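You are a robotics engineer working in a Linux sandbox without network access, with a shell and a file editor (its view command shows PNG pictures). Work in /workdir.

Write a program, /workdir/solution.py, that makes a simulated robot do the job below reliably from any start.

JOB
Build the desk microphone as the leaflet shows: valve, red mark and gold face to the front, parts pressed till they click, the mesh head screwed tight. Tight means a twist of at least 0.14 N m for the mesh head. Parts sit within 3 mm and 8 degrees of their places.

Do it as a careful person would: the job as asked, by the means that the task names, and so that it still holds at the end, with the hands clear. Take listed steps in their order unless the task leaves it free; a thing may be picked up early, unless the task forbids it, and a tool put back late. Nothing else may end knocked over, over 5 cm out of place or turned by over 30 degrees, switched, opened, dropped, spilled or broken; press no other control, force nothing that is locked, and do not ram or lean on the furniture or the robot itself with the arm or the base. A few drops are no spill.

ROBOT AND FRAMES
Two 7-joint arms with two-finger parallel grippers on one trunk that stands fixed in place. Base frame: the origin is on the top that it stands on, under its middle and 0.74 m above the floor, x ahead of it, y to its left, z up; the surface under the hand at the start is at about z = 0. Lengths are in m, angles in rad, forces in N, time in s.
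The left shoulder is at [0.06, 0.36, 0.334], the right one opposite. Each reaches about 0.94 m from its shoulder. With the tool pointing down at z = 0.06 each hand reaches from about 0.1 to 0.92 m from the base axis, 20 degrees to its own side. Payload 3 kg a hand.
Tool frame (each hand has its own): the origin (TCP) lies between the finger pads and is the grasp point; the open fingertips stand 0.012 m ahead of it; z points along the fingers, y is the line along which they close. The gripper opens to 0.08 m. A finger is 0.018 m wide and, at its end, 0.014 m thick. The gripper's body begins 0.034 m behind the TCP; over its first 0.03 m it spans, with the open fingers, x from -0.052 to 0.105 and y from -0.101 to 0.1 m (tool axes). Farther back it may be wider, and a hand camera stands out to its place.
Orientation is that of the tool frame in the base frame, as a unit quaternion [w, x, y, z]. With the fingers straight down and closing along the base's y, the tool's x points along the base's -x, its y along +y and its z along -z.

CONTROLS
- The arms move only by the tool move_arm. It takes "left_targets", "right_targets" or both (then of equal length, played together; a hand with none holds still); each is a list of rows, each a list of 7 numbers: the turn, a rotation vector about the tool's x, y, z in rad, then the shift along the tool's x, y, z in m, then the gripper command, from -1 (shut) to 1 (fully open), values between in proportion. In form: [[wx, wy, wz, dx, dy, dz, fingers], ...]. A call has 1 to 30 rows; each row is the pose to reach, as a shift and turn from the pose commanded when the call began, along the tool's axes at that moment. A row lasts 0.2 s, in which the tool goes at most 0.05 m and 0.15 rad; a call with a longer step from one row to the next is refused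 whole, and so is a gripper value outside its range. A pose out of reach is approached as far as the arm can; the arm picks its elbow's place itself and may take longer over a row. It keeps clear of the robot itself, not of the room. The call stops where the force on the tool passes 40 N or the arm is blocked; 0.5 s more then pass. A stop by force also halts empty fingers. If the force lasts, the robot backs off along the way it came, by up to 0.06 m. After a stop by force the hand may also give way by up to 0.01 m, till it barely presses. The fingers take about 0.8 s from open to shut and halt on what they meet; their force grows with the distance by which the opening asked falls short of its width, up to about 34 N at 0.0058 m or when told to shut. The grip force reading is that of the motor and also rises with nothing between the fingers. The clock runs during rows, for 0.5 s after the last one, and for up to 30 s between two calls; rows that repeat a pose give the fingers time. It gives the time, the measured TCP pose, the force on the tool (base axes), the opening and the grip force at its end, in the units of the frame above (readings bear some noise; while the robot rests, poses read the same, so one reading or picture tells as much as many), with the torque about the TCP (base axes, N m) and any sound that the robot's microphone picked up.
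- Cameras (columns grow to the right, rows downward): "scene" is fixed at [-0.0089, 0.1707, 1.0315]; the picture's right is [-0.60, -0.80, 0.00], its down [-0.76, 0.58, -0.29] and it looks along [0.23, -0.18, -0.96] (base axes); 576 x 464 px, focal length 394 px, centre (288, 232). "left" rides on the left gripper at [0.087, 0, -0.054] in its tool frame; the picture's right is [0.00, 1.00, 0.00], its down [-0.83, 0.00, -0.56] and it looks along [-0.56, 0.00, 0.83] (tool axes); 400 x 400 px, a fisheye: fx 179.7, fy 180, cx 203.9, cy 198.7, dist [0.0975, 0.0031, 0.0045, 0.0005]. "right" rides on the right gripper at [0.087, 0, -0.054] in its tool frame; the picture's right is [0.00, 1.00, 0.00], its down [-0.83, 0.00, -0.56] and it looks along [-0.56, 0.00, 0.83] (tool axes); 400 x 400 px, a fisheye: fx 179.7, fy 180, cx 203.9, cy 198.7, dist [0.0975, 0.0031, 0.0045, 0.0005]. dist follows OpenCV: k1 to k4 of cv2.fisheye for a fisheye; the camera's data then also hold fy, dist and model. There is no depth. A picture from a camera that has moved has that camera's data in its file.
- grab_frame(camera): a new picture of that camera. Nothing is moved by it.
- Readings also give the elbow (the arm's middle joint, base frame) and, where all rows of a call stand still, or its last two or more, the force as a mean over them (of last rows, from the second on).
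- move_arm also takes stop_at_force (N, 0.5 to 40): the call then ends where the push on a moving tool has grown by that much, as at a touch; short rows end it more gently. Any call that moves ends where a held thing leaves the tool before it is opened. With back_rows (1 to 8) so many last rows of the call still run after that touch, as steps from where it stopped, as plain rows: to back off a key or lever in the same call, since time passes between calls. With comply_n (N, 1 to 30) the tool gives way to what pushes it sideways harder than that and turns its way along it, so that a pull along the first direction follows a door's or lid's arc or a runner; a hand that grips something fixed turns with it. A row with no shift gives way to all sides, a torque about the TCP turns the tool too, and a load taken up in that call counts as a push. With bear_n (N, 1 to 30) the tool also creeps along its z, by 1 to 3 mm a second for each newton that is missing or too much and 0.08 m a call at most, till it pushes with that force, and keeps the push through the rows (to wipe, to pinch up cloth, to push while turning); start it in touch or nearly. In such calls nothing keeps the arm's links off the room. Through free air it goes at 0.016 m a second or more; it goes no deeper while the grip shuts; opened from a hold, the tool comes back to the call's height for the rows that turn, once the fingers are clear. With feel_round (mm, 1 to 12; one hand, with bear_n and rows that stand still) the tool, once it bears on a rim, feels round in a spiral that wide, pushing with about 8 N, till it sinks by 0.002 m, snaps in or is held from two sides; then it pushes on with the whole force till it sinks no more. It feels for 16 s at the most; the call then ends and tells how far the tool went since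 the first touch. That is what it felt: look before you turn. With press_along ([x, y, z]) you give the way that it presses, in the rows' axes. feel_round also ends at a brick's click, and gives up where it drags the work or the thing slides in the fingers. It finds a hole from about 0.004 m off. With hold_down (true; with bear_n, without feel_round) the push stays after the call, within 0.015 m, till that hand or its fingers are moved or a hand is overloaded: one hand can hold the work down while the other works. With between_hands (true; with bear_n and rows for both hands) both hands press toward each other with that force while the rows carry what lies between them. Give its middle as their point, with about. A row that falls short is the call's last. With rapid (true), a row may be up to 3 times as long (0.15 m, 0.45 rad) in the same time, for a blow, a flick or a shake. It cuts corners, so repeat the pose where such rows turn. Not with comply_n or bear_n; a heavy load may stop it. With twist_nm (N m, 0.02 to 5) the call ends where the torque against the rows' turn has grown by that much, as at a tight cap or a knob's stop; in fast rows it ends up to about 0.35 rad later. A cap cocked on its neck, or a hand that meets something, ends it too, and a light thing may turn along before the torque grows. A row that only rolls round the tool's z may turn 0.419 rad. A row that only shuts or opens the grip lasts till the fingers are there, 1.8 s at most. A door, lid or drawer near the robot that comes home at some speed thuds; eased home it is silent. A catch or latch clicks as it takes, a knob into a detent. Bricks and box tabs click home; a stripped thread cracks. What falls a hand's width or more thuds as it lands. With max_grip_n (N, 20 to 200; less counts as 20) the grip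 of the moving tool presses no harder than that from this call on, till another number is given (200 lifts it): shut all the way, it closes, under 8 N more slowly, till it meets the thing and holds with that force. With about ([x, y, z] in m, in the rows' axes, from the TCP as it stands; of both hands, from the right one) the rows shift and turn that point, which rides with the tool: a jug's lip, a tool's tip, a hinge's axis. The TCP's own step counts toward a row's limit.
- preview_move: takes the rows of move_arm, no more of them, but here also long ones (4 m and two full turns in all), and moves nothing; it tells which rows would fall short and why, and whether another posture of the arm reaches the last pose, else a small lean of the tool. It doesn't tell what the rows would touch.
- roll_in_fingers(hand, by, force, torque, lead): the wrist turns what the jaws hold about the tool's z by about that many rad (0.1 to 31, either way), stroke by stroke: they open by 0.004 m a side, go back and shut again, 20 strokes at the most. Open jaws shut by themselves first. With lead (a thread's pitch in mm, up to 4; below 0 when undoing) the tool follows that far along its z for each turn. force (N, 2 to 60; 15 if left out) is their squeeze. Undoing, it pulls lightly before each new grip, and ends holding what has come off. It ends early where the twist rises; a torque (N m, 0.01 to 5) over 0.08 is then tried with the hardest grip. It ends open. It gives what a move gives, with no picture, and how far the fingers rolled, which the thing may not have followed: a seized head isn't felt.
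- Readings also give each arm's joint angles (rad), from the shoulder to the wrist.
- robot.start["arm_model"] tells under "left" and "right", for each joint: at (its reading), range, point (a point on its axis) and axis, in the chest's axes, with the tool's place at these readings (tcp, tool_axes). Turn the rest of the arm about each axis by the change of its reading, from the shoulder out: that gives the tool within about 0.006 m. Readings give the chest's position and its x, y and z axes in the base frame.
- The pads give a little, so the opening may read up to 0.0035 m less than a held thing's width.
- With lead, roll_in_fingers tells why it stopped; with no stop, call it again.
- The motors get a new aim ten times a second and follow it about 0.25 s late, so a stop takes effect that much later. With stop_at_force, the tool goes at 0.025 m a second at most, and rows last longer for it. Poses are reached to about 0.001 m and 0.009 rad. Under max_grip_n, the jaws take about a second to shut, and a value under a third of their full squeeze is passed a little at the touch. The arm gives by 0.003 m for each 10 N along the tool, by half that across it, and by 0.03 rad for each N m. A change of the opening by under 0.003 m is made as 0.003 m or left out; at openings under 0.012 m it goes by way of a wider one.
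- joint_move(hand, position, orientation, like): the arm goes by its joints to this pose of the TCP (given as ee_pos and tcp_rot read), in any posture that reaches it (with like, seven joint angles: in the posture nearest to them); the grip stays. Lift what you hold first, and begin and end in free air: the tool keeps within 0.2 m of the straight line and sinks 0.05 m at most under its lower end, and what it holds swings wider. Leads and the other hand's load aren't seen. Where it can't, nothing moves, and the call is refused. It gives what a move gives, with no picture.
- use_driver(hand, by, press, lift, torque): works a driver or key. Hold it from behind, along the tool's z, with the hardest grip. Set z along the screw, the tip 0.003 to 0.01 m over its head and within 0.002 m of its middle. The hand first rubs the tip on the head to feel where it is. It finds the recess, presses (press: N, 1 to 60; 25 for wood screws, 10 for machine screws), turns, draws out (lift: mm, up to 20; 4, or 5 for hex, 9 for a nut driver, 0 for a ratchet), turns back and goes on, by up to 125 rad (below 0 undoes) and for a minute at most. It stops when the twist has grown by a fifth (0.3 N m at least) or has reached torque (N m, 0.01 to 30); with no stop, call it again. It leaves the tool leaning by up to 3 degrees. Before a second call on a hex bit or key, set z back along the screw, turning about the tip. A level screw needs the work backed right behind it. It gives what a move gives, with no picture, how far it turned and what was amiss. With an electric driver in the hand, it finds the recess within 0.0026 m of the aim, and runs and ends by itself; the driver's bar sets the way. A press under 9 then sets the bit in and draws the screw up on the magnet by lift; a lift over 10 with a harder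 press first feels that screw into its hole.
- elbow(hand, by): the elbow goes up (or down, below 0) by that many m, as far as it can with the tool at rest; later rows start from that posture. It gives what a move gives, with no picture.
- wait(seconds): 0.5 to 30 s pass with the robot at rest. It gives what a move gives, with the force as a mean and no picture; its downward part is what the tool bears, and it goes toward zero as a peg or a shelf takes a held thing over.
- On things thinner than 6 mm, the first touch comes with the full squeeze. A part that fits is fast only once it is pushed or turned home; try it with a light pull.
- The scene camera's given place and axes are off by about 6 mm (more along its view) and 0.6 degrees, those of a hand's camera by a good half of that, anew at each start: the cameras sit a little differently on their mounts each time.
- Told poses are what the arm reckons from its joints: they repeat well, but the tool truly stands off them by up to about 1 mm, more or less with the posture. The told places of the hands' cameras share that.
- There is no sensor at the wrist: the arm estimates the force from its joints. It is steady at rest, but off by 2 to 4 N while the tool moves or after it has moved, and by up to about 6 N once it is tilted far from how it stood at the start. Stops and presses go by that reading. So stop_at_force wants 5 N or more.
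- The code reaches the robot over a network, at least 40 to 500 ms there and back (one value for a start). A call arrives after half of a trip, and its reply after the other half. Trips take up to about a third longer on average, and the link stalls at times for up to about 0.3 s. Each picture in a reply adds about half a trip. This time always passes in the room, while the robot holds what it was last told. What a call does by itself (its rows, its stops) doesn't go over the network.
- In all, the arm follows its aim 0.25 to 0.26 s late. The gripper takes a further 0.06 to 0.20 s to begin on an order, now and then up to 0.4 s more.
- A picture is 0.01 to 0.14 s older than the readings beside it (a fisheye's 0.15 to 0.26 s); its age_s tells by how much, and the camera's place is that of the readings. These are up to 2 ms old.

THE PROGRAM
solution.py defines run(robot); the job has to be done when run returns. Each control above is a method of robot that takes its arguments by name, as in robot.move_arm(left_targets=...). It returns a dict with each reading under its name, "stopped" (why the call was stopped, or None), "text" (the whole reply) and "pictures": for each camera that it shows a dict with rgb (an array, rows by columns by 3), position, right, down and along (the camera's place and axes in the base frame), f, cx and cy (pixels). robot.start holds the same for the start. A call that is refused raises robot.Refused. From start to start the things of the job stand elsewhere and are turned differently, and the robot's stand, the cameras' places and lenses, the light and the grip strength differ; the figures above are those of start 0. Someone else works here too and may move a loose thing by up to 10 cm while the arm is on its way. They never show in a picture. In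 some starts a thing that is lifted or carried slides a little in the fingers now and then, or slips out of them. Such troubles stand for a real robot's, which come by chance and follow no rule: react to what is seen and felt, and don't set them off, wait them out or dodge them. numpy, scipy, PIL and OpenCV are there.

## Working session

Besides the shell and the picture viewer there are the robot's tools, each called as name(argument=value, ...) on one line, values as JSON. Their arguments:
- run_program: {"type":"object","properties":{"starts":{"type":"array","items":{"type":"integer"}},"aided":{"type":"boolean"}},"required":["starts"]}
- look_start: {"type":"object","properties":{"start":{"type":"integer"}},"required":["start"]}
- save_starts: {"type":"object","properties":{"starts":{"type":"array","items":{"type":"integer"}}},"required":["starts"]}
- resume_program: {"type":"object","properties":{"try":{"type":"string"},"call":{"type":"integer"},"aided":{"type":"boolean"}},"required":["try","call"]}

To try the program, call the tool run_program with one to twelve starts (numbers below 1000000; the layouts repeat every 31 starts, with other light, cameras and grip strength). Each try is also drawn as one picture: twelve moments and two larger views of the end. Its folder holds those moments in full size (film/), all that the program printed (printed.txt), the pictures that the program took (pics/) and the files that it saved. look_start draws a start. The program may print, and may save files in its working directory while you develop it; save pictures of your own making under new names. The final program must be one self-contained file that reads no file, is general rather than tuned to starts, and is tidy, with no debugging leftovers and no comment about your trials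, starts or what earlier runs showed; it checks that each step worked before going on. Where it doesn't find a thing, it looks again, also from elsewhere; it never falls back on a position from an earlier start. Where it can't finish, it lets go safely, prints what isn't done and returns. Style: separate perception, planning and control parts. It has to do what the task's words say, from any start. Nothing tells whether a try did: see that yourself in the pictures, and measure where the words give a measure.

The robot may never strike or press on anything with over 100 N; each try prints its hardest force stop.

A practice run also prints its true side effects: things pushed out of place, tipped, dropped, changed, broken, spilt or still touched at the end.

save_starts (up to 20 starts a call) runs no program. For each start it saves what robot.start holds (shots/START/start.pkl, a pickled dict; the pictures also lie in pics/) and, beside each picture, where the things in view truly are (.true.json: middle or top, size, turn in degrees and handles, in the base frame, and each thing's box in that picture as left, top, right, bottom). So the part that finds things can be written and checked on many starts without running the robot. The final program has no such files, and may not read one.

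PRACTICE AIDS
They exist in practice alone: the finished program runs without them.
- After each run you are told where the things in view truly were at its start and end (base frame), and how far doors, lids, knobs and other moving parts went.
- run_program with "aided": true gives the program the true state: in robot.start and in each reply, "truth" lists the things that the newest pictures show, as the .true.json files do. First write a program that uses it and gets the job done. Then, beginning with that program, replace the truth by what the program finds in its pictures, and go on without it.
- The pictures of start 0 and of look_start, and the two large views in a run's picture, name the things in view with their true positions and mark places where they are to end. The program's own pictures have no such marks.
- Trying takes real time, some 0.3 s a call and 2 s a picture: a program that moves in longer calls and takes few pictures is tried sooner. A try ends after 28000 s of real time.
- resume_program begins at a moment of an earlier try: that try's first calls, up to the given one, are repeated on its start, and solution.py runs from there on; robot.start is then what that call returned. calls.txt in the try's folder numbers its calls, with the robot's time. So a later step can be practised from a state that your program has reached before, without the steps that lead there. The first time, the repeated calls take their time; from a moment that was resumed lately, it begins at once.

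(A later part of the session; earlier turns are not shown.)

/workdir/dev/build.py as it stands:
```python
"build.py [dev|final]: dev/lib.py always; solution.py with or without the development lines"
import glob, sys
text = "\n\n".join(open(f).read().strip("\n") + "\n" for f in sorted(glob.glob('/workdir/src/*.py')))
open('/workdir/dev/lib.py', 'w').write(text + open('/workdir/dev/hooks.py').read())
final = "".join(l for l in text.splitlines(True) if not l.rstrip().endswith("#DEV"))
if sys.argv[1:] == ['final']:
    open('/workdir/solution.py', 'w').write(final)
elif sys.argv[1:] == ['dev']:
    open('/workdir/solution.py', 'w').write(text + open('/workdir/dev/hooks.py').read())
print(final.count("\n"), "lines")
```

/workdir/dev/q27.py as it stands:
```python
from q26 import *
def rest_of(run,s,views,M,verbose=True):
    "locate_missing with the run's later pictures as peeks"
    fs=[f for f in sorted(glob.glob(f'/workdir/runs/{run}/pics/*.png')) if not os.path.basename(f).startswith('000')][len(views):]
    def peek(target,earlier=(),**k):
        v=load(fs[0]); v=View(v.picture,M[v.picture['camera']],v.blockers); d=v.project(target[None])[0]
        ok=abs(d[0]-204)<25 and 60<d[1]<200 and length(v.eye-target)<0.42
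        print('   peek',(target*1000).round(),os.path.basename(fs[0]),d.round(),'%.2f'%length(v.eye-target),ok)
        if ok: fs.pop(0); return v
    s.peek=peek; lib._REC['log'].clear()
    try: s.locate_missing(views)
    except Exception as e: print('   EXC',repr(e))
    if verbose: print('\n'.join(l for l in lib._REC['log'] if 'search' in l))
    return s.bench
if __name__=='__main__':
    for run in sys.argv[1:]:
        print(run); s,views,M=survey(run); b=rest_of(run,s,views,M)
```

```bash
cd /workdir && R=$(ls -d runs/* | tail -1); echo $R; dev/L $(basename $R) 150 | tail -n +7 | grep -v TRUE
```

```text
runs/097_start200
 15 0 held [0.1 0.6 -0.3] [0. 0.1 0.] 0.63 slid [-0.5 0.6 -0.] [1.1 1.1 -0.] 0.69
 19 182 TROUBLE dropped
 23 0 search transformer can [280.6 -119.8 28.] [0. 0. -0.] 0.59 0.69 1
 26 0 search transformer can [280.2 -119.7 28.] [0. 0. -0.] 0.72 0.67 2
 26 0 plan transformer can left cost 3.44 pitch -20 [1.1 0.5 0. 2. 0. 1. 0.1] slack 3
 30 0 check transformer can [279.5 -119.6 28.] [0. 0. -0.] 0.66 59
 34 0 check transformer can [280. -119.8 28.] [0. 0. -0.] 0.53 91
 34 0 at grip [0.3 -0.4 -0.2] [-0. 0.1 0.2]
 35 212 gripped gap 28.8 31.50 [-2.2, -0.8, -1.6]
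 41 0 held [0.1 0.4 -0.2] [0. 0.1 0.] 0.78 slid [0.2 -0.2 -0.5] [0.3 0.2 -0.] 0.76
 44 0 held [0.6 0.4 -0.3] [0. 0.1 0.] 0.67 slid [-0.2 0.6 0.1] [1.2 0.7 -0.] 0.70
 44 0 check foot [236.3 -80.6 0.] [0. 0. 2.1] 0.90 83
 47 0 held [0.8 0.3 -0.3] [0. 0.1 0.] 0.70 slid [-0.3 0.6 0.2] [1.1 0.6 -0.] 0.72
 47 0 check foot [236.3 -80.6 0.] [0. 0. 2.] 0.86 71
 49 226 before [-0. -0. 0.8] [-0. 0.1 -0.1]
 51 229 ~ move_arm STOP 6 (left hand): 
 51 229 touch 2.2 [-1.2, -0.7, 1.4] [-0.56 0.103]
 57 234 ~ move_arm heard: snap
 57 234 press 2.1:-2,1,7 2.1:-3,-0,9 2.0:-3,3,13 2.0:-2,0,12 2.0:-2,1,14 0.9:-3,2,16
 62 0 after [-0.624 0.304 1.396] 0.76 68
 64 243 real 90 s, cpu 23 s
```

```bash
cd /workdir && python dev/build.py final && cp solution.py dev/final_e.py && awk 'length>120' solution.py; grep -n " log(\|note(\|fake_\|DEV\|truth" solution.py; cd dev && python q27.py 095_start211 095_start212 | grep -c "search\|EXC"; python q27.py 095_start215 | cut -c1-110
```

```text
2522 lines
26
095_start215
   peek [220. 218.  30.] 066_right.png [201. 169.] 0.20 True
   peek [296. 316.  30.] 069_right.png [203. 168.] 0.20 True
  0    0 search transformer can [316.7  63.7   0. ] [0. 0. 0.] 0.93 0.74 4
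  0    0 search damper ring [105.1  55.2   0. ] [0. 0. 0.] 0.95 0.66 2
  0    0 search frame [ 158.2 -118.     0. ] [ 0.   0.  -9.8] 0.73 0.65 2
  0    0 search left knob [370.7  82.    0. ] [0. 0. 0.] 0.75 0.55 4
  0    0 search head plate [ 109.7 -231.6    0. ] [  0.    0.  -20.1] 0.69 0.65 1
  0    0 search mesh head [220.  217.6   0. ] [0. 0. 0.] 0.73 0.47 0
  0    0 search right knob [292.7 195.5   0. ] [0. 0. 0.] 0.67 0.59 1
  0    0 search body sleeve [295.5 316.4   0. ] [0. 0. 0.] 0.72 0.43 0
  0    0 search mesh head [219.2 215.6   0. ] [0.  0.  0.1] 0.60 0.55 2
  0    0 search body sleeve [294.8 316.5   0. ] [ 0.  0. -0.] 0.63 0.45 2
```

run_program(starts=[217,218,219,220,221,222,223,224,225,226,227,228])

```text
start 217: the program ran to its end; ended at 1114 s after 766 calls; force stops 0; side effects: none; picture: runs/098_start217/film.png
truly, at the start (base frame, m): microphone foot middle [0.274, -0.057, 0.025], turned -102.0 degrees; damper ring middle [0.155, 0.012, 0.005], turned -91.0 degrees; green amplifier board middle [0.32, -0.21, 0.036], turned -90.0 degrees; body sleeve middle [0.284, 0.291, 0.035], turned -117.0 degrees; transformer can middle [0.355, 0.098, 0.016], turned -99.0 degrees; microphone frame middle [0.089, -0.082, 0.041], turned -71.0 degrees; glass valve middle [0.315, -0.275, 0.038], turned -90.0 degrees; head plate middle [0.208, -0.268, 0.011], turned -51.0 degrees; gold capsule middle [0.315, -0.33, 0.037], turned -90.0 degrees; mesh head middle [0.121, 0.18, 0.032], turned -54.0 degrees; cream knob middle [0.183, 0.081, 0.009], turned -75.0 degrees; cream knob middle [0.214, 0.228, 0.009], turned -123.0 degrees; pop screen middle [0.315, -0.405, 0.091], turned -90.0 degrees; microphone leaflet middle [0.517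, -0.006, 0.133], turned -94.0 degrees
truly, at the end (base frame, m): microphone foot middle [0.274, -0.057, 0.025], turned -102.0 degrees; damper ring middle [0.285, -0.059, 0.033], turned -79.0 degrees; body sleeve middle [0.286, -0.06, 0.091], turned -143.0 degrees; transformer can middle [0.322, -0.012, 0.045], turned -95.0 degrees; microphone frame middle [0.285, -0.059, 0.079], turned -101.0 degrees; head plate middle [0.285, -0.059, 0.131], turned -101.0 degrees; mesh head middle [0.285, -0.059, 0.167], turned -81.0 degrees; cream knob middle [0.246, 0.004, 0.039], turned -72.0 degrees; cream knob middle [0.223, -0.101, 0.039], turned 119.0 degrees; pop screen middle [0.228, -0.047, 0.115], turned -102.0 degrees
The mesh head is tight: it bore 0.22 N m.
The microphone is built.

start 218: the program ran to its end; ended at 1008 s after 822 calls; force stops 0; side effects: none; picture: runs/098_start218/film.png
truly, at the start (base frame, m): microphone foot middle [0.242, -0.073, 0.025], turned -102.0 degrees; damper ring middle [0.239, 0.064, 0.005], turned -109.0 degrees; green amplifier board middle [0.32, -0.21, 0.036], turned -90.0 degrees; body sleeve middle [0.275, 0.286, 0.035], turned -70.0 degrees; transformer can middle [0.366, 0.065, 0.016], turned -113.0 degrees; microphone frame middle [0.176, -0.217, 0.041], turned -88.0 degrees; glass valve middle [0.315, -0.275, 0.038], turned -90.0 degrees; head plate middle [0.224, -0.315, 0.011], turned -97.0 degrees; gold capsule middle [0.315, -0.33, 0.037], turned -90.0 degrees; mesh head middle [0.221, 0.169, 0.032], turned -109.0 degrees; cream knob middle [0.283, 0.163, 0.009], turned -87.0 degrees; cream knob middle [0.374, 0.178, 0.009], turned -56.0 degrees; pop screen middle [0.315,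 -0.405, 0.091], turned -90.0 degrees; microphone leaflet middle [0.545, 0.114, 0.133], turned -103.0 degrees
truly, at the end (base frame, m): microphone foot middle [0.242, -0.073, 0.025], turned -102.0 degrees; damper ring middle [0.254, -0.076, 0.033], turned -121.0 degrees; body sleeve middle [0.254, -0.076, 0.091], turned -82.0 degrees; transformer can middle [0.291, -0.029, 0.045], turned -141.0 degrees; microphone frame middle [0.254, -0.076, 0.079], turned -102.0 degrees; head plate middle [0.254, -0.076, 0.131], turned -102.0 degrees; mesh head middle [0.254, -0.076, 0.167], turned -121.0 degrees; cream knob middle [0.192, -0.118, 0.039], turned -144.0 degrees; cream knob middle [0.214, -0.012, 0.039], turned -23.0 degrees; pop screen middle [0.196, -0.064, 0.115], turned -102.0 degrees
The mesh head is tight: it bore 0.20 N m.
The microphone is built.

start 219: the program ran to its end; ended at 1192 s after 858 calls; force stops 0; side effects: none; picture: runs/098_start219/film.png
truly, at the start (base frame, m): microphone foot middle [0.232, -0.063, 0.025], turned -112.0 degrees; damper ring middle [0.224, 0.118, 0.005], turned -101.0 degrees; green amplifier board middle [0.32, -0.21, 0.036], turned -90.0 degrees; body sleeve middle [0.341, 0.292, 0.035], turned -88.0 degrees; transformer can middle [0.291, 0.108, 0.016], turned -114.0 degrees; microphone frame middle [0.178, -0.22, 0.041], turned -95.0 degrees; glass valve middle [0.315, -0.275, 0.038], turned -90.0 degrees; head plate middle [0.253, -0.341, 0.011], turned -113.0 degrees; gold capsule middle [0.315, -0.33, 0.037], turned -90.0 degrees; mesh head middle [0.143, 0.101, 0.032], turned -73.0 degrees; cream knob middle [0.338, 0.09, 0.009], turned -83.0 degrees; cream knob middle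 [0.176, 0.263, 0.009], turned -79.0 degrees; pop screen middle [0.315, -0.405, 0.091], turned -90.0 degrees; microphone leaflet middle [0.5, -0.018, 0.133], turned -100.0 degrees
truly, at the end (base frame, m): microphone foot middle [0.232, -0.063, 0.025], turned -112.0 degrees; damper ring middle [0.242, -0.067, 0.033], turned -93.0 degrees; body sleeve middle [0.242, -0.067, 0.091], turned -94.0 degrees; transformer can middle [0.287, -0.027, 0.045], turned -91.0 degrees; microphone frame middle [0.243, -0.067, 0.079], turned -112.0 degrees; head plate middle [0.243, -0.067, 0.131], turned -112.0 degrees; mesh head middle [0.243, -0.067, 0.167], turned -94.0 degrees; cream knob middle [0.215, 0.002, 0.039], turned -87.0 degrees; cream knob middle [0.174, -0.098, 0.039], turned -161.0 degrees; pop screen middle [0.188, -0.045, 0.115], turned -111.0 degrees
The mesh head is tight: it bore 0.27 N m.
The microphone is built.

start 220: the program ran to its end; ended at 1091 s after 825 calls; force stops 0; side effects: none; picture: runs/098_start220/film.png
truly, at the start (base frame, m): microphone foot middle [0.307, -0.051, 0.025], turned -70.0 degrees; damper ring middle [0.222, 0.109, 0.005], turned -87.0 degrees; green amplifier board middle [0.32, -0.21, 0.036], turned -90.0 degrees; body sleeve middle [0.307, 0.308, 0.035], turned -79.0 degrees; transformer can middle [0.355, 0.108, 0.016], turned -69.0 degrees; microphone frame middle [0.106, -0.142, 0.041], turned -89.0 degrees; glass valve middle [0.315, -0.275, 0.038], turned -90.0 degrees; head plate middle [0.15, -0.241, 0.011], turned -99.0 degrees; gold capsule middle [0.315, -0.33, 0.037], turned -90.0 degrees; mesh head middle [0.135, 0.064, 0.032], turned -103.0 degrees; cream knob middle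 [0.249, 0.172, 0.009], turned -57.0 degrees; cream knob middle [0.295, 0.227, 0.009], turned -84.0 degrees; pop screen middle [0.315, -0.405, 0.091], turned -90.0 degrees; microphone leaflet middle [0.593, -0.114, 0.133], turned -88.0 degrees
truly, at the end (base frame, m): microphone foot middle [0.38, -0.04, 0.025], turned -71.0 degrees; damper ring middle [0.391, -0.036, 0.033], turned -113.0 degrees; body sleeve middle [0.391, -0.036, 0.091], turned -90.0 degrees; transformer can middle [0.398, 0.024, 0.045], turned -65.0 degrees; microphone frame middle [0.391, -0.036, 0.079], turned -72.0 degrees; head plate middle [0.391, -0.036, 0.131], turned -72.0 degrees; mesh head middle [0.391, -0.036, 0.167], turned 35.0 degrees; cream knob middle [0.359, -0.104, 0.039], turned -113.0 degrees; cream knob middle [0.324, -0.001, 0.039], turned -81.0 degrees; pop screen middle [0.335, -0.055, 0.115], turned -71.0 degrees
Trying again: the right camera's views of the foot do not agree.
The mesh head is tight: it bore 0.27 N m.
The microphone is built.

start 221: the program ran to its end; ended at 1364 s after 859 calls; force stops 0; side effects: none; picture: runs/098_start221/film.png
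truly, at the start (base frame, m): microphone foot middle [0.28, -0.071, 0.025], turned -103.0 degrees; damper ring middle [0.261, 0.068, 0.005], turned -98.0 degrees; green amplifier board middle [0.32, -0.21, 0.036], turned -90.0 degrees; body sleeve middle [0.174, 0.259, 0.035], turned -117.0 degrees; transformer can middle [0.328, 0.06, 0.016], turned -63.0 degrees; microphone frame middle [0.124, -0.183, 0.041], turned -122.0 degrees; glass valve middle [0.315, -0.275, 0.038], turned -90.0 degrees; head plate middle [0.223, -0.243, 0.011], turned -75.0 degrees; gold capsule middle [0.315, -0.33, 0.037], turned -90.0 degrees; mesh head middle [0.125, 0.062, 0.032], turned -108.0 degrees; cream knob middle [0.268, 0.13, 0.009], turned -97.0 degrees; cream knob middle [0.291, 0.268, 0.009], turned -68.0 degrees; pop screen middle [0.315, -0.405, 0.091], turned -90.0 degrees; microphone leaflet middle [0.511, 0.15, 0.133], turned -81.0 degrees
truly, at the end (base frame, m): microphone foot middle [0.281, -0.072, 0.025], turned -104.0 degrees; damper ring middle [0.293, -0.074, 0.033], turned -98.0 degrees; body sleeve middle [0.292, -0.074, 0.091], turned -173.0 degrees; transformer can middle [0.331, -0.028, 0.045], turned -61.0 degrees; microphone frame middle [0.293, -0.074, 0.079], turned -104.0 degrees; head plate middle [0.293, -0.074, 0.131], turned -104.0 degrees; mesh head middle [0.293, -0.074, 0.167], turned -62.0 degrees; cream knob middle [0.229, -0.114, 0.039], turned 172.0 degrees; cream knob middle [0.255, -0.009, 0.039], turned -81.0 degrees; pop screen middle [0.235, -0.06, 0.115], turned -104.0 degrees
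The mesh head is tight: it bore 0.27 N m.
Trying again: the right knob has slid in the fingers.
The microphone is built.

start 222: the program ran to its end; ended at 989 s after 796 calls; force stops 0; side effects: none; picture: runs/098_start222/film.png
truly, at the start (base frame, m): microphone foot middle [0.291, -0.062, 0.025], turned -109.0 degrees; damper ring middle [0.106, 0.013, 0.005], turned -72.0 degrees; green amplifier board middle [0.32, -0.21, 0.036], turned -90.0 degrees; body sleeve middle [0.299, 0.283, 0.035], turned -115.0 degrees; transformer can middle [0.318, 0.083, 0.016], turned -59.0 degrees; microphone frame middle [0.094, -0.074, 0.041], turned -71.0 degrees; glass valve middle [0.315, -0.275, 0.038], turned -90.0 degrees; head plate middle [0.197, -0.214, 0.011], turned -81.0 degrees; gold capsule middle [0.315, -0.33, 0.037], turned -90.0 degrees; mesh head middle [0.147, 0.161, 0.032], turned -91.0 degrees; cream knob middle [0.363, 0.142, 0.009], turned -113.0 degrees; cream knob middle [0.171, 0.221, 0.009], turned -114.0 degrees; pop screen middle [0.315, -0.405, 0.091], turned -90.0 degrees; microphone leaflet middle [0.543, 0.144, 0.133], turned -98.0 degrees
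truly, at the end (base frame, m): microphone foot middle [0.291, -0.062, 0.025], turned -109.0 degrees; damper ring middle [0.303, -0.065, 0.033], turned -76.0 degrees; body sleeve middle [0.302, -0.066, 0.091], turned -119.0 degrees; transformer can middle [0.345, -0.023, 0.045], turned -77.0 degrees; microphone frame middle [0.302, -0.066, 0.079], turned -108.0 degrees; head plate middle [0.302, -0.066, 0.131], turned -109.0 degrees; mesh head middle [0.302, -0.066, 0.167], turned -125.0 degrees; cream knob middle [0.271, 0.002, 0.039], turned -103.0 degrees; cream knob middle [0.236, -0.1, 0.039], turned 106.0 degrees; pop screen middle [0.247, -0.046, 0.115], turned -109.0 degrees
The mesh head is tight: it bore 0.18 N m.
The microphone is built.

start 223: the program ran to its end; ended at 1195 s after 846 calls; force stops 0; side effects: none; picture: runs/098_start223/film.png
truly, at the start (base frame, m): microphone foot middle [0.265, -0.053, 0.025], turned -96.0 degrees; damper ring middle [0.229, 0.114, 0.005], turned -84.0 degrees; green amplifier board middle [0.32, -0.21, 0.036], turned -90.0 degrees; body sleeve middle [0.344, 0.279, 0.035], turned -103.0 degrees; transformer can middle [0.396, 0.045, 0.016], turned -80.0 degrees; microphone frame middle [0.21, -0.204, 0.041], turned -54.0 degrees; glass valve middle [0.315, -0.275, 0.038], turned -90.0 degrees; head plate middle [0.199, -0.33, 0.011], turned -97.0 degrees; gold capsule middle [0.315, -0.33, 0.037], turned -90.0 degrees; mesh head middle [0.126, 0.095, 0.032], turned -59.0 degrees; cream knob middle [0.318, 0.166, 0.009], turned -114.0 degrees; cream knob middle [0.365, 0.203, 0.009], turned -99.0 degrees; pop screen middle [0.315, -0.405, 0.091], turned -90.0 degrees; microphone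 leaflet middle [0.567, 0.083, 0.133], turned -100.0 degrees
truly, at the end (base frame, m): microphone foot middle [0.264, -0.054, 0.025], turned -95.0 degrees; damper ring middle [0.276, -0.054, 0.033], turned -104.0 degrees; body sleeve middle [0.276, -0.055, 0.091], turned -117.0 degrees; transformer can middle [0.306, -0.003, 0.045], turned -115.0 degrees; microphone frame middle [0.276, -0.055, 0.079], turned -95.0 degrees; head plate middle [0.276, -0.055, 0.131], turned -97.0 degrees; mesh head middle [0.276, -0.055, 0.167], turned -65.0 degrees; cream knob middle [0.229, 0.004, 0.039], turned -103.0 degrees; cream knob middle [0.219, -0.104, 0.039], turned -127.0 degrees; pop screen middle [0.217, -0.049, 0.115], turned -95.0 degrees
Trying again: the head plate slipped out of the fingers.
Trying again: the head plate slipped out of the fingers.
The mesh head is tight: it bore 0.18 N m.
The microphone is built.

start 224: the program ran to its end; ended at 1282 s after 958 calls; force stops 0; side effects: none; picture: runs/098_start224/film.png
truly, at the start (base frame, m): microphone foot middle [0.276, -0.063, 0.025], turned -93.0 degrees; damper ring middle [0.239, 0.115, 0.005], turned -123.0 degrees; green amplifier board middle [0.32, -0.21, 0.036], turned -90.0 degrees; body sleeve middle [0.135, 0.189, 0.035], turned -70.0 degrees; transformer can middle [0.414, 0.014, 0.016], turned -112.0 degrees; microphone frame middle [0.104, -0.08, 0.041], turned -111.0 degrees; glass valve middle [0.315, -0.275, 0.038], turned -90.0 degrees; head plate middle [0.23, -0.19, 0.011], turned -78.0 degrees; gold capsule middle [0.315, -0.33, 0.037], turned -90.0 degrees; mesh head middle [0.346, 0.086, 0.032], turned -61.0 degrees; cream knob middle [0.265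, 0.194, 0.009], turned -79.0 degrees; cream knob middle [0.407, 0.151, 0.009], turned -81.0 degrees; pop screen middle [0.315, -0.405, 0.091], turned -90.0 degrees; microphone leaflet middle [0.576, -0.055, 0.133], turned -83.0 degrees
truly, at the end (base frame, m): microphone foot middle [0.276, -0.063, 0.025], turned -93.0 degrees; damper ring middle [0.288, -0.064, 0.033], turned -153.0 degrees; body sleeve middle [0.288, -0.064, 0.091], turned -28.0 degrees; transformer can middle [0.317, -0.011, 0.045], turned -85.0 degrees; microphone frame middle [0.288, -0.064, 0.079], turned -93.0 degrees; head plate middle [0.288, -0.064, 0.131], turned -92.0 degrees; mesh head middle [0.288, -0.064, 0.167], turned -64.0 degrees; cream knob middle [0.239, -0.007, 0.039], turned -103.0 degrees; cream knob middle [0.234, -0.115, 0.039], turned -33.0 degrees; pop screen middle [0.229, -0.061, 0.115], turned -93.0 degrees
Trying again: the damper ring has slid in the fingers.
The mesh head is tight: it bore 0.21 N m.
Trying again: the right knob has slid in the fingers.
Trying again: no longer in its place: right knob.
Trying again: the fallen right knob has slid in the fingers.
Trying again: the fallen right knob has slid in the fingers.
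The microphone is built.

start 225: the program ran to its end; ended at 1188 s after 863 calls; force stops 0; side effects: none; picture: runs/098_start225/film.png
truly, at the start (base frame, m): microphone foot middle [0.306, -0.024, 0.025], turned -96.0 degrees; damper ring middle [0.15, 0.031, 0.005], turned -88.0 degrees; green amplifier board middle [0.32, -0.16, 0.036], turned -90.0 degrees; body sleeve middle [0.346, 0.339, 0.035], turned -76.0 degrees; transformer can middle [0.319, 0.102, 0.016], turned -63.0 degrees; microphone frame middle [0.098, -0.083, 0.041], turned -83.0 degrees; glass valve middle [0.315, -0.225, 0.038], turned -90.0 degrees; head plate middle [0.126, -0.238, 0.011], turned -125.0 degrees; gold capsule middle [0.315, -0.28, 0.037], turned -90.0 degrees; mesh head middle [0.205, 0.225, 0.032], turned -109.0 degrees; cream knob middle [0.327, 0.215, 0.009], turned -73.0 degrees; cream knob middle [0.402, 0.279, 0.009], turned -90.0 degrees; pop screen middle [0.315, -0.355, 0.091], turned -90.0 degrees; microphone leaflet middle [0.563, 0.172, 0.133], turned -100.0 degrees
truly, at the end (base frame, m): microphone foot middle [0.306, -0.024, 0.025], turned -96.0 degrees; damper ring middle [0.317, -0.025, 0.033], turned -95.0 degrees; body sleeve middle [0.317, -0.025, 0.091], turned -126.0 degrees; transformer can middle [0.349, 0.025, 0.045], turned -83.0 degrees; microphone frame middle [0.318, -0.026, 0.079], turned -96.0 degrees; head plate middle [0.318, -0.026, 0.131], turned -98.0 degrees; mesh head middle [0.318, -0.026, 0.167], turned -130.0 degrees; cream knob middle [0.26, -0.074, 0.039], turned -170.0 degrees; cream knob middle [0.271, 0.034, 0.039], turned 24.0 degrees; pop screen middle [0.259, -0.019, 0.115],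 turned -96.0 degrees
Trying again: no longer in its place: body sleeve.
The mesh head is tight: it bore 0.43 N m.
The microphone is built.

start 226: the program ran to its end; ended at 1379 s after 877 calls; force stops 0; side effects: none; picture: runs/098_start226/film.png
truly, at the start (base frame, m): microphone foot middle [0.248, -0.082, 0.025], turned -92.0 degrees; damper ring middle [0.221, 0.07, 0.005], turned -89.0 degrees; green amplifier board middle [0.32, -0.21, 0.036], turned -90.0 degrees; body sleeve middle [0.332, 0.309, 0.035], turned -115.0 degrees; transformer can middle [0.285, 0.079, 0.016], turned -106.0 degrees; microphone frame middle [0.128, -0.164, 0.041], turned -103.0 degrees; glass valve middle [0.315, -0.275, 0.038], turned -90.0 degrees; head plate middle [0.252, -0.234, 0.011], turned -62.0 degrees; gold capsule middle [0.315, -0.33, 0.037], turned -90.0 degrees; mesh head middle [0.144, 0.108, 0.032], turned -118.0 degrees; cream knob middle [0.297, 0.129, 0.009], turned -79.0 degrees; cream knob middle [0.243, 0.221, 0.009], turned -117.0 degrees; pop screen middle [0.315, -0.405, 0.091], turned -90.0 degrees; microphone leaflet middle [0.563, 0.107, 0.133], turned -86.0 degrees
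truly, at the end (base frame, m): microphone foot middle [0.248, -0.082, 0.025], turned -92.0 degrees; damper ring middle [0.259, -0.083, 0.033], turned -61.0 degrees; body sleeve middle [0.259, -0.082, 0.091], turned -132.0 degrees; transformer can middle [0.287, -0.029, 0.045], turned -122.0 degrees; microphone frame middle [0.26, -0.082, 0.079], turned -92.0 degrees; head plate middle [0.26, -0.082, 0.131], turned -91.0 degrees; mesh head middle [0.26, -0.082, 0.167], turned -158.0 degrees; cream knob middle [0.209, -0.027, 0.039], turned -65.0 degrees; cream knob middle [0.206, -0.135, 0.039], turned -144.0 degrees; pop screen middle [0.201, -0.081, 0.115], turned -92.0 degrees
Trying again: the mesh head slipped out of the fingers.
Trying again: the mesh head slipped out of the fingers.
The mesh head is tight: it bore 0.16 N m.
The microphone is built.

start 227: the program ran to its end; ended at 1067 s after 793 calls; force stops 0; side effects: none; picture: runs/098_start227/film.png
truly, at the start (base frame, m): microphone foot middle [0.297, -0.06, 0.025], turned -105.0 degrees; damper ring middle [0.122, 0.039, 0.005], turned -118.0 degrees; green amplifier board middle [0.32, -0.21, 0.036], turned -90.0 degrees; body sleeve middle [0.137, 0.142, 0.035], turned -86.0 degrees; transformer can middle [0.386, 0.083, 0.016], turned -96.0 degrees; microphone frame middle [0.19, -0.214, 0.041], turned -88.0 degrees; glass valve middle [0.315, -0.275, 0.038], turned -90.0 degrees; head plate middle [0.206, -0.296, 0.011], turned -87.0 degrees; gold capsule middle [0.315, -0.33, 0.037], turned -90.0 degrees; mesh head middle [0.234, 0.216, 0.032], turned -104.0 degrees; cream knob middle [0.408, 0.129, 0.009], turned -83.0 degrees; cream knob middle [0.332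, 0.241, 0.009], turned -61.0 degrees; pop screen middle [0.315, -0.405, 0.091], turned -90.0 degrees; microphone leaflet middle [0.571, -0.024, 0.133], turned -84.0 degrees
truly, at the end (base frame, m): microphone foot middle [0.297, -0.06, 0.025], turned -105.0 degrees; damper ring middle [0.308, -0.064, 0.033], turned -133.0 degrees; body sleeve middle [0.309, -0.064, 0.091], turned -86.0 degrees; transformer can middle [0.348, -0.018, 0.045], turned -111.0 degrees; microphone frame middle [0.309, -0.063, 0.079], turned -105.0 degrees; head plate middle [0.309, -0.063, 0.131], turned -105.0 degrees; mesh head middle [0.309, -0.063, 0.167], turned -120.0 degrees; cream knob middle [0.245, -0.102, 0.039], turned -38.0 degrees; cream knob middle [0.272, 0.002, 0.039], turned -60.0 degrees; pop screen middle [0.252, -0.048, 0.115], turned -104.0 degrees
Trying again: no longer in its place: mesh head.
The mesh head is tight: it bore 0.19 N m.
The microphone is built.

start 228: the program ran to its end; ended at 1024 s after 858 calls; force stops 0; side effects: none; picture: runs/098_start228/film.png
truly, at the start (base frame, m): microphone foot middle [0.263, -0.069, 0.025], turned -99.0 degrees; damper ring middle [0.132, 0.043, 0.005], turned -106.0 degrees; green amplifier board middle [0.32, -0.21, 0.036], turned -90.0 degrees; body sleeve middle [0.191, 0.296, 0.035], turned -92.0 degrees; transformer can middle [0.315, 0.104, 0.016], turned -101.0 degrees; microphone frame middle [0.241, -0.208, 0.041], turned -113.0 degrees; glass valve middle [0.315, -0.275, 0.038], turned -90.0 degrees; head plate middle [0.121, -0.225, 0.011], turned -122.0 degrees; gold capsule middle [0.315, -0.33, 0.037], turned -90.0 degrees; mesh head middle [0.211, 0.195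, 0.032], turned -102.0 degrees; cream knob middle [0.218, 0.067, 0.009], turned -114.0 degrees; cream knob middle [0.297, 0.213, 0.009], turned -109.0 degrees; pop screen middle [0.315, -0.405, 0.091], turned -90.0 degrees; microphone leaflet middle [0.517, 0.046, 0.133], turned -76.0 degrees
truly, at the end (base frame, m): microphone foot middle [0.263, -0.069, 0.025], turned -99.0 degrees; damper ring middle [0.275, -0.07, 0.033], turned -145.0 degrees; body sleeve middle [0.276, -0.071, 0.091], turned -42.0 degrees; transformer can middle [0.309, -0.021, 0.045], turned -113.0 degrees; microphone frame middle [0.275, -0.071, 0.079], turned -99.0 degrees; head plate middle [0.275, -0.071, 0.131], turned -98.0 degrees; mesh head middle [0.275, -0.071, 0.167], turned -127.0 degrees; cream knob middle [0.232, -0.009, 0.039], turned -127.0 degrees; cream knob middle [0.215, -0.116, 0.039], turned -161.0 degrees; pop screen middle [0.217, -0.061, 0.115], turned -99.0 degrees
The mesh head is tight: it bore 0.22 N m.
The microphone is built.
```

```bash
cd /workdir && cmp solution.py dev/final_e.py && echo same; rm -rf /workdir/__pycache__; wc -l solution.py; python3 -c "import ast;ast.parse(open('solution.py').read());print('parses')"; grep -nE "open\(|pickle|np\.load|imread|truth|import " solution.py | head -30; ls runs | tail -14
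```

```text
same
2522 solution.py
parses
14:import copy
15:import itertools
16:import math
17:from collections import Counter
18:from contextlib import suppress
19:from dataclasses import dataclass, field, replace
20:from functools import cached_property, partial
22:import cv2
23:import numpy as np
24:from scipy.spatial.transform import Rotation
096_start207
097_start200
098_start217
098_start218
098_start219
098_start220
098_start221
098_start222
098_start223
098_start224
098_start225
098_start226
098_start227
098_start228
```

View /workdir/runs/098_start223/film.png

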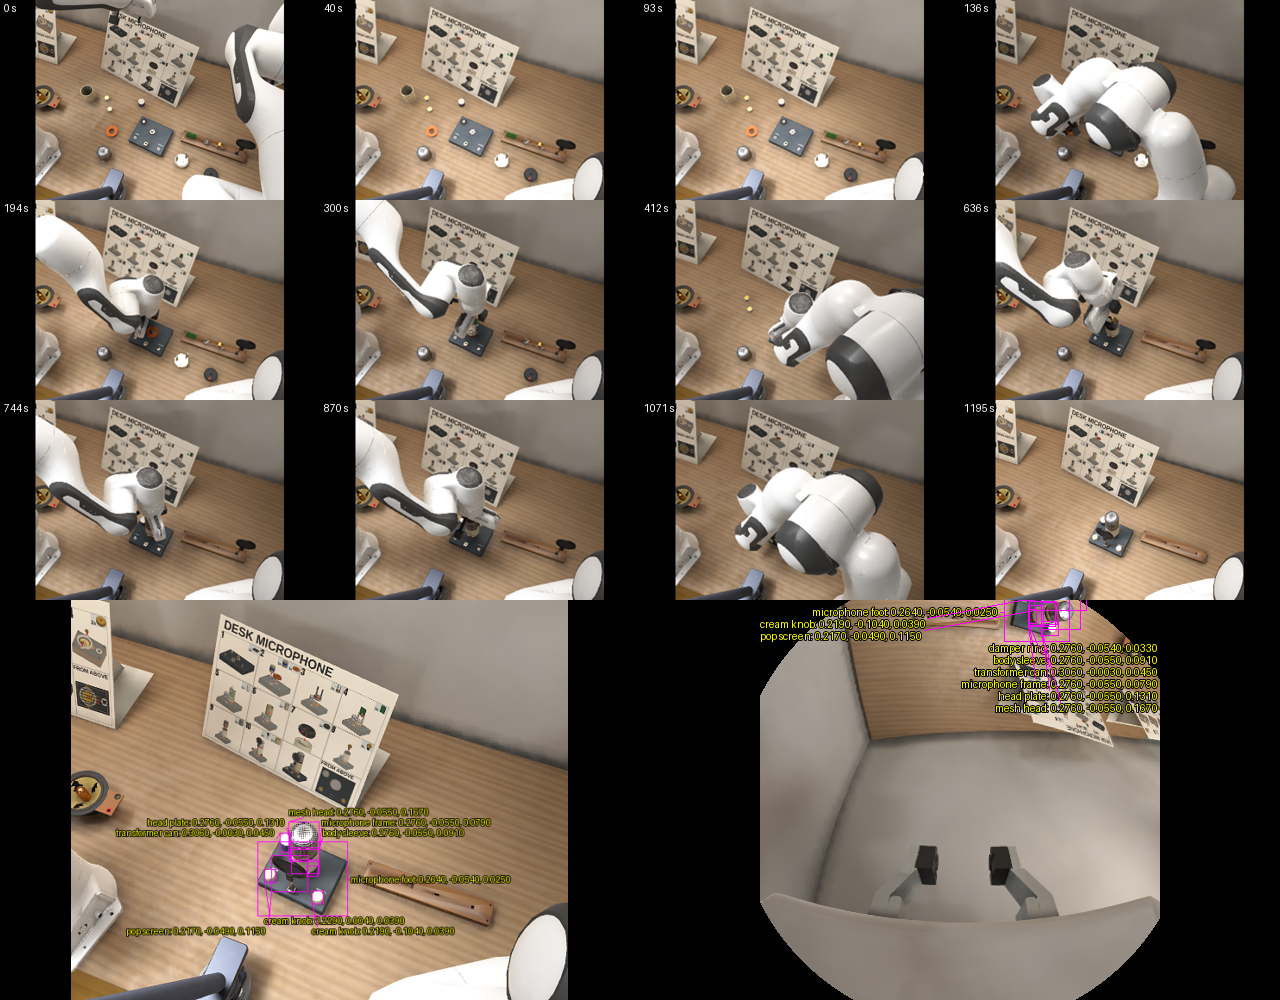

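```bash
cd /workdir && for d in runs/098_start2*; do echo "== $d"; cat $d/printed.txt | cut -c1-170 | grep -viE "^\s*$" | tail -22; done | head -260
```

```text
== runs/098_start217
The mesh head is tight: it bore 0.22 N m.
The microphone is built.
== runs/098_start218
The mesh head is tight: it bore 0.20 N m.
The microphone is built.
== runs/098_start219
The mesh head is tight: it bore 0.27 N m.
The microphone is built.
== runs/098_start220
Trying again: the right camera's views of the foot do not agree.
The mesh head is tight: it bore 0.27 N m.
The microphone is built.
== runs/098_start221
The mesh head is tight: it bore 0.27 N m.
Trying again: the right knob has slid in the fingers.
The microphone is built.
== runs/098_start222
The mesh head is tight: it bore 0.18 N m.
The microphone is built.
== runs/098_start223
Trying again: the head plate slipped out of the fingers.
Trying again: the head plate slipped out of the fingers.
The mesh head is tight: it bore 0.18 N m.
The microphone is built.
== runs/098_start224
Trying again: the damper ring has slid in the fingers.
The mesh head is tight: it bore 0.21 N m.
Trying again: the right knob has slid in the fingers.
Trying again: no longer in its place: right knob.
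Trying again: the fallen right knob has slid in the fingers.
Trying again: the fallen right knob has slid in the fingers.
The microphone is built.
== runs/098_start225
Trying again: no longer in its place: body sleeve.
The mesh head is tight: it bore 0.43 N m.
The microphone is built.
== runs/098_start226
Trying again: the mesh head slipped out of the fingers.
Trying again: the mesh head slipped out of the fingers.
The mesh head is tight: it bore 0.16 N m.
The microphone is built.
== runs/098_start227
Trying again: no longer in its place: mesh head.
The mesh head is tight: it bore 0.19 N m.
The microphone is built.
== runs/098_start228
The mesh head is tight: it bore 0.22 N m.
The microphone is built.
```

View /workdir/runs/098_start220/film.png

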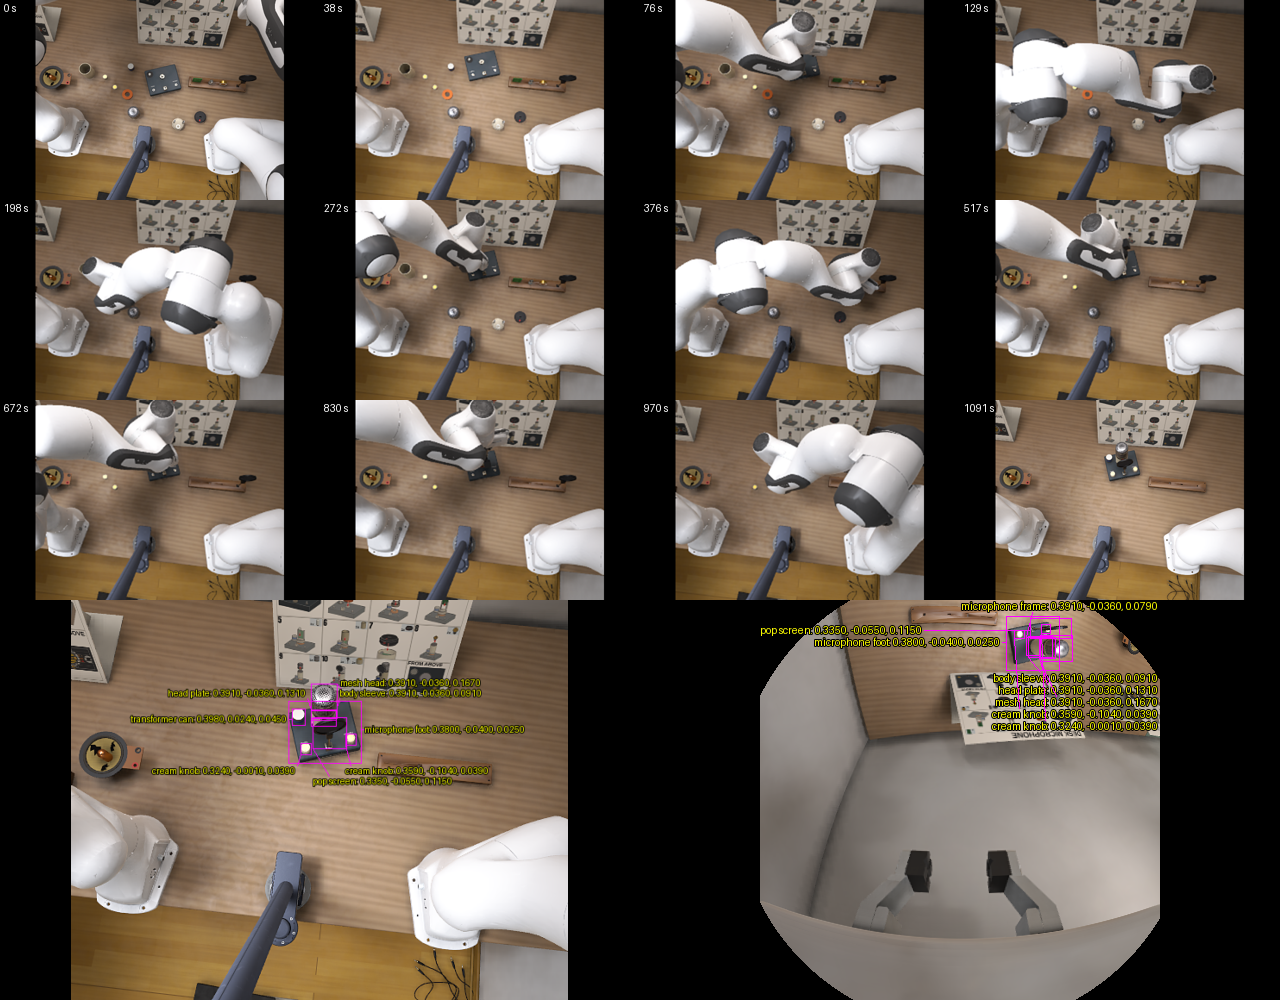

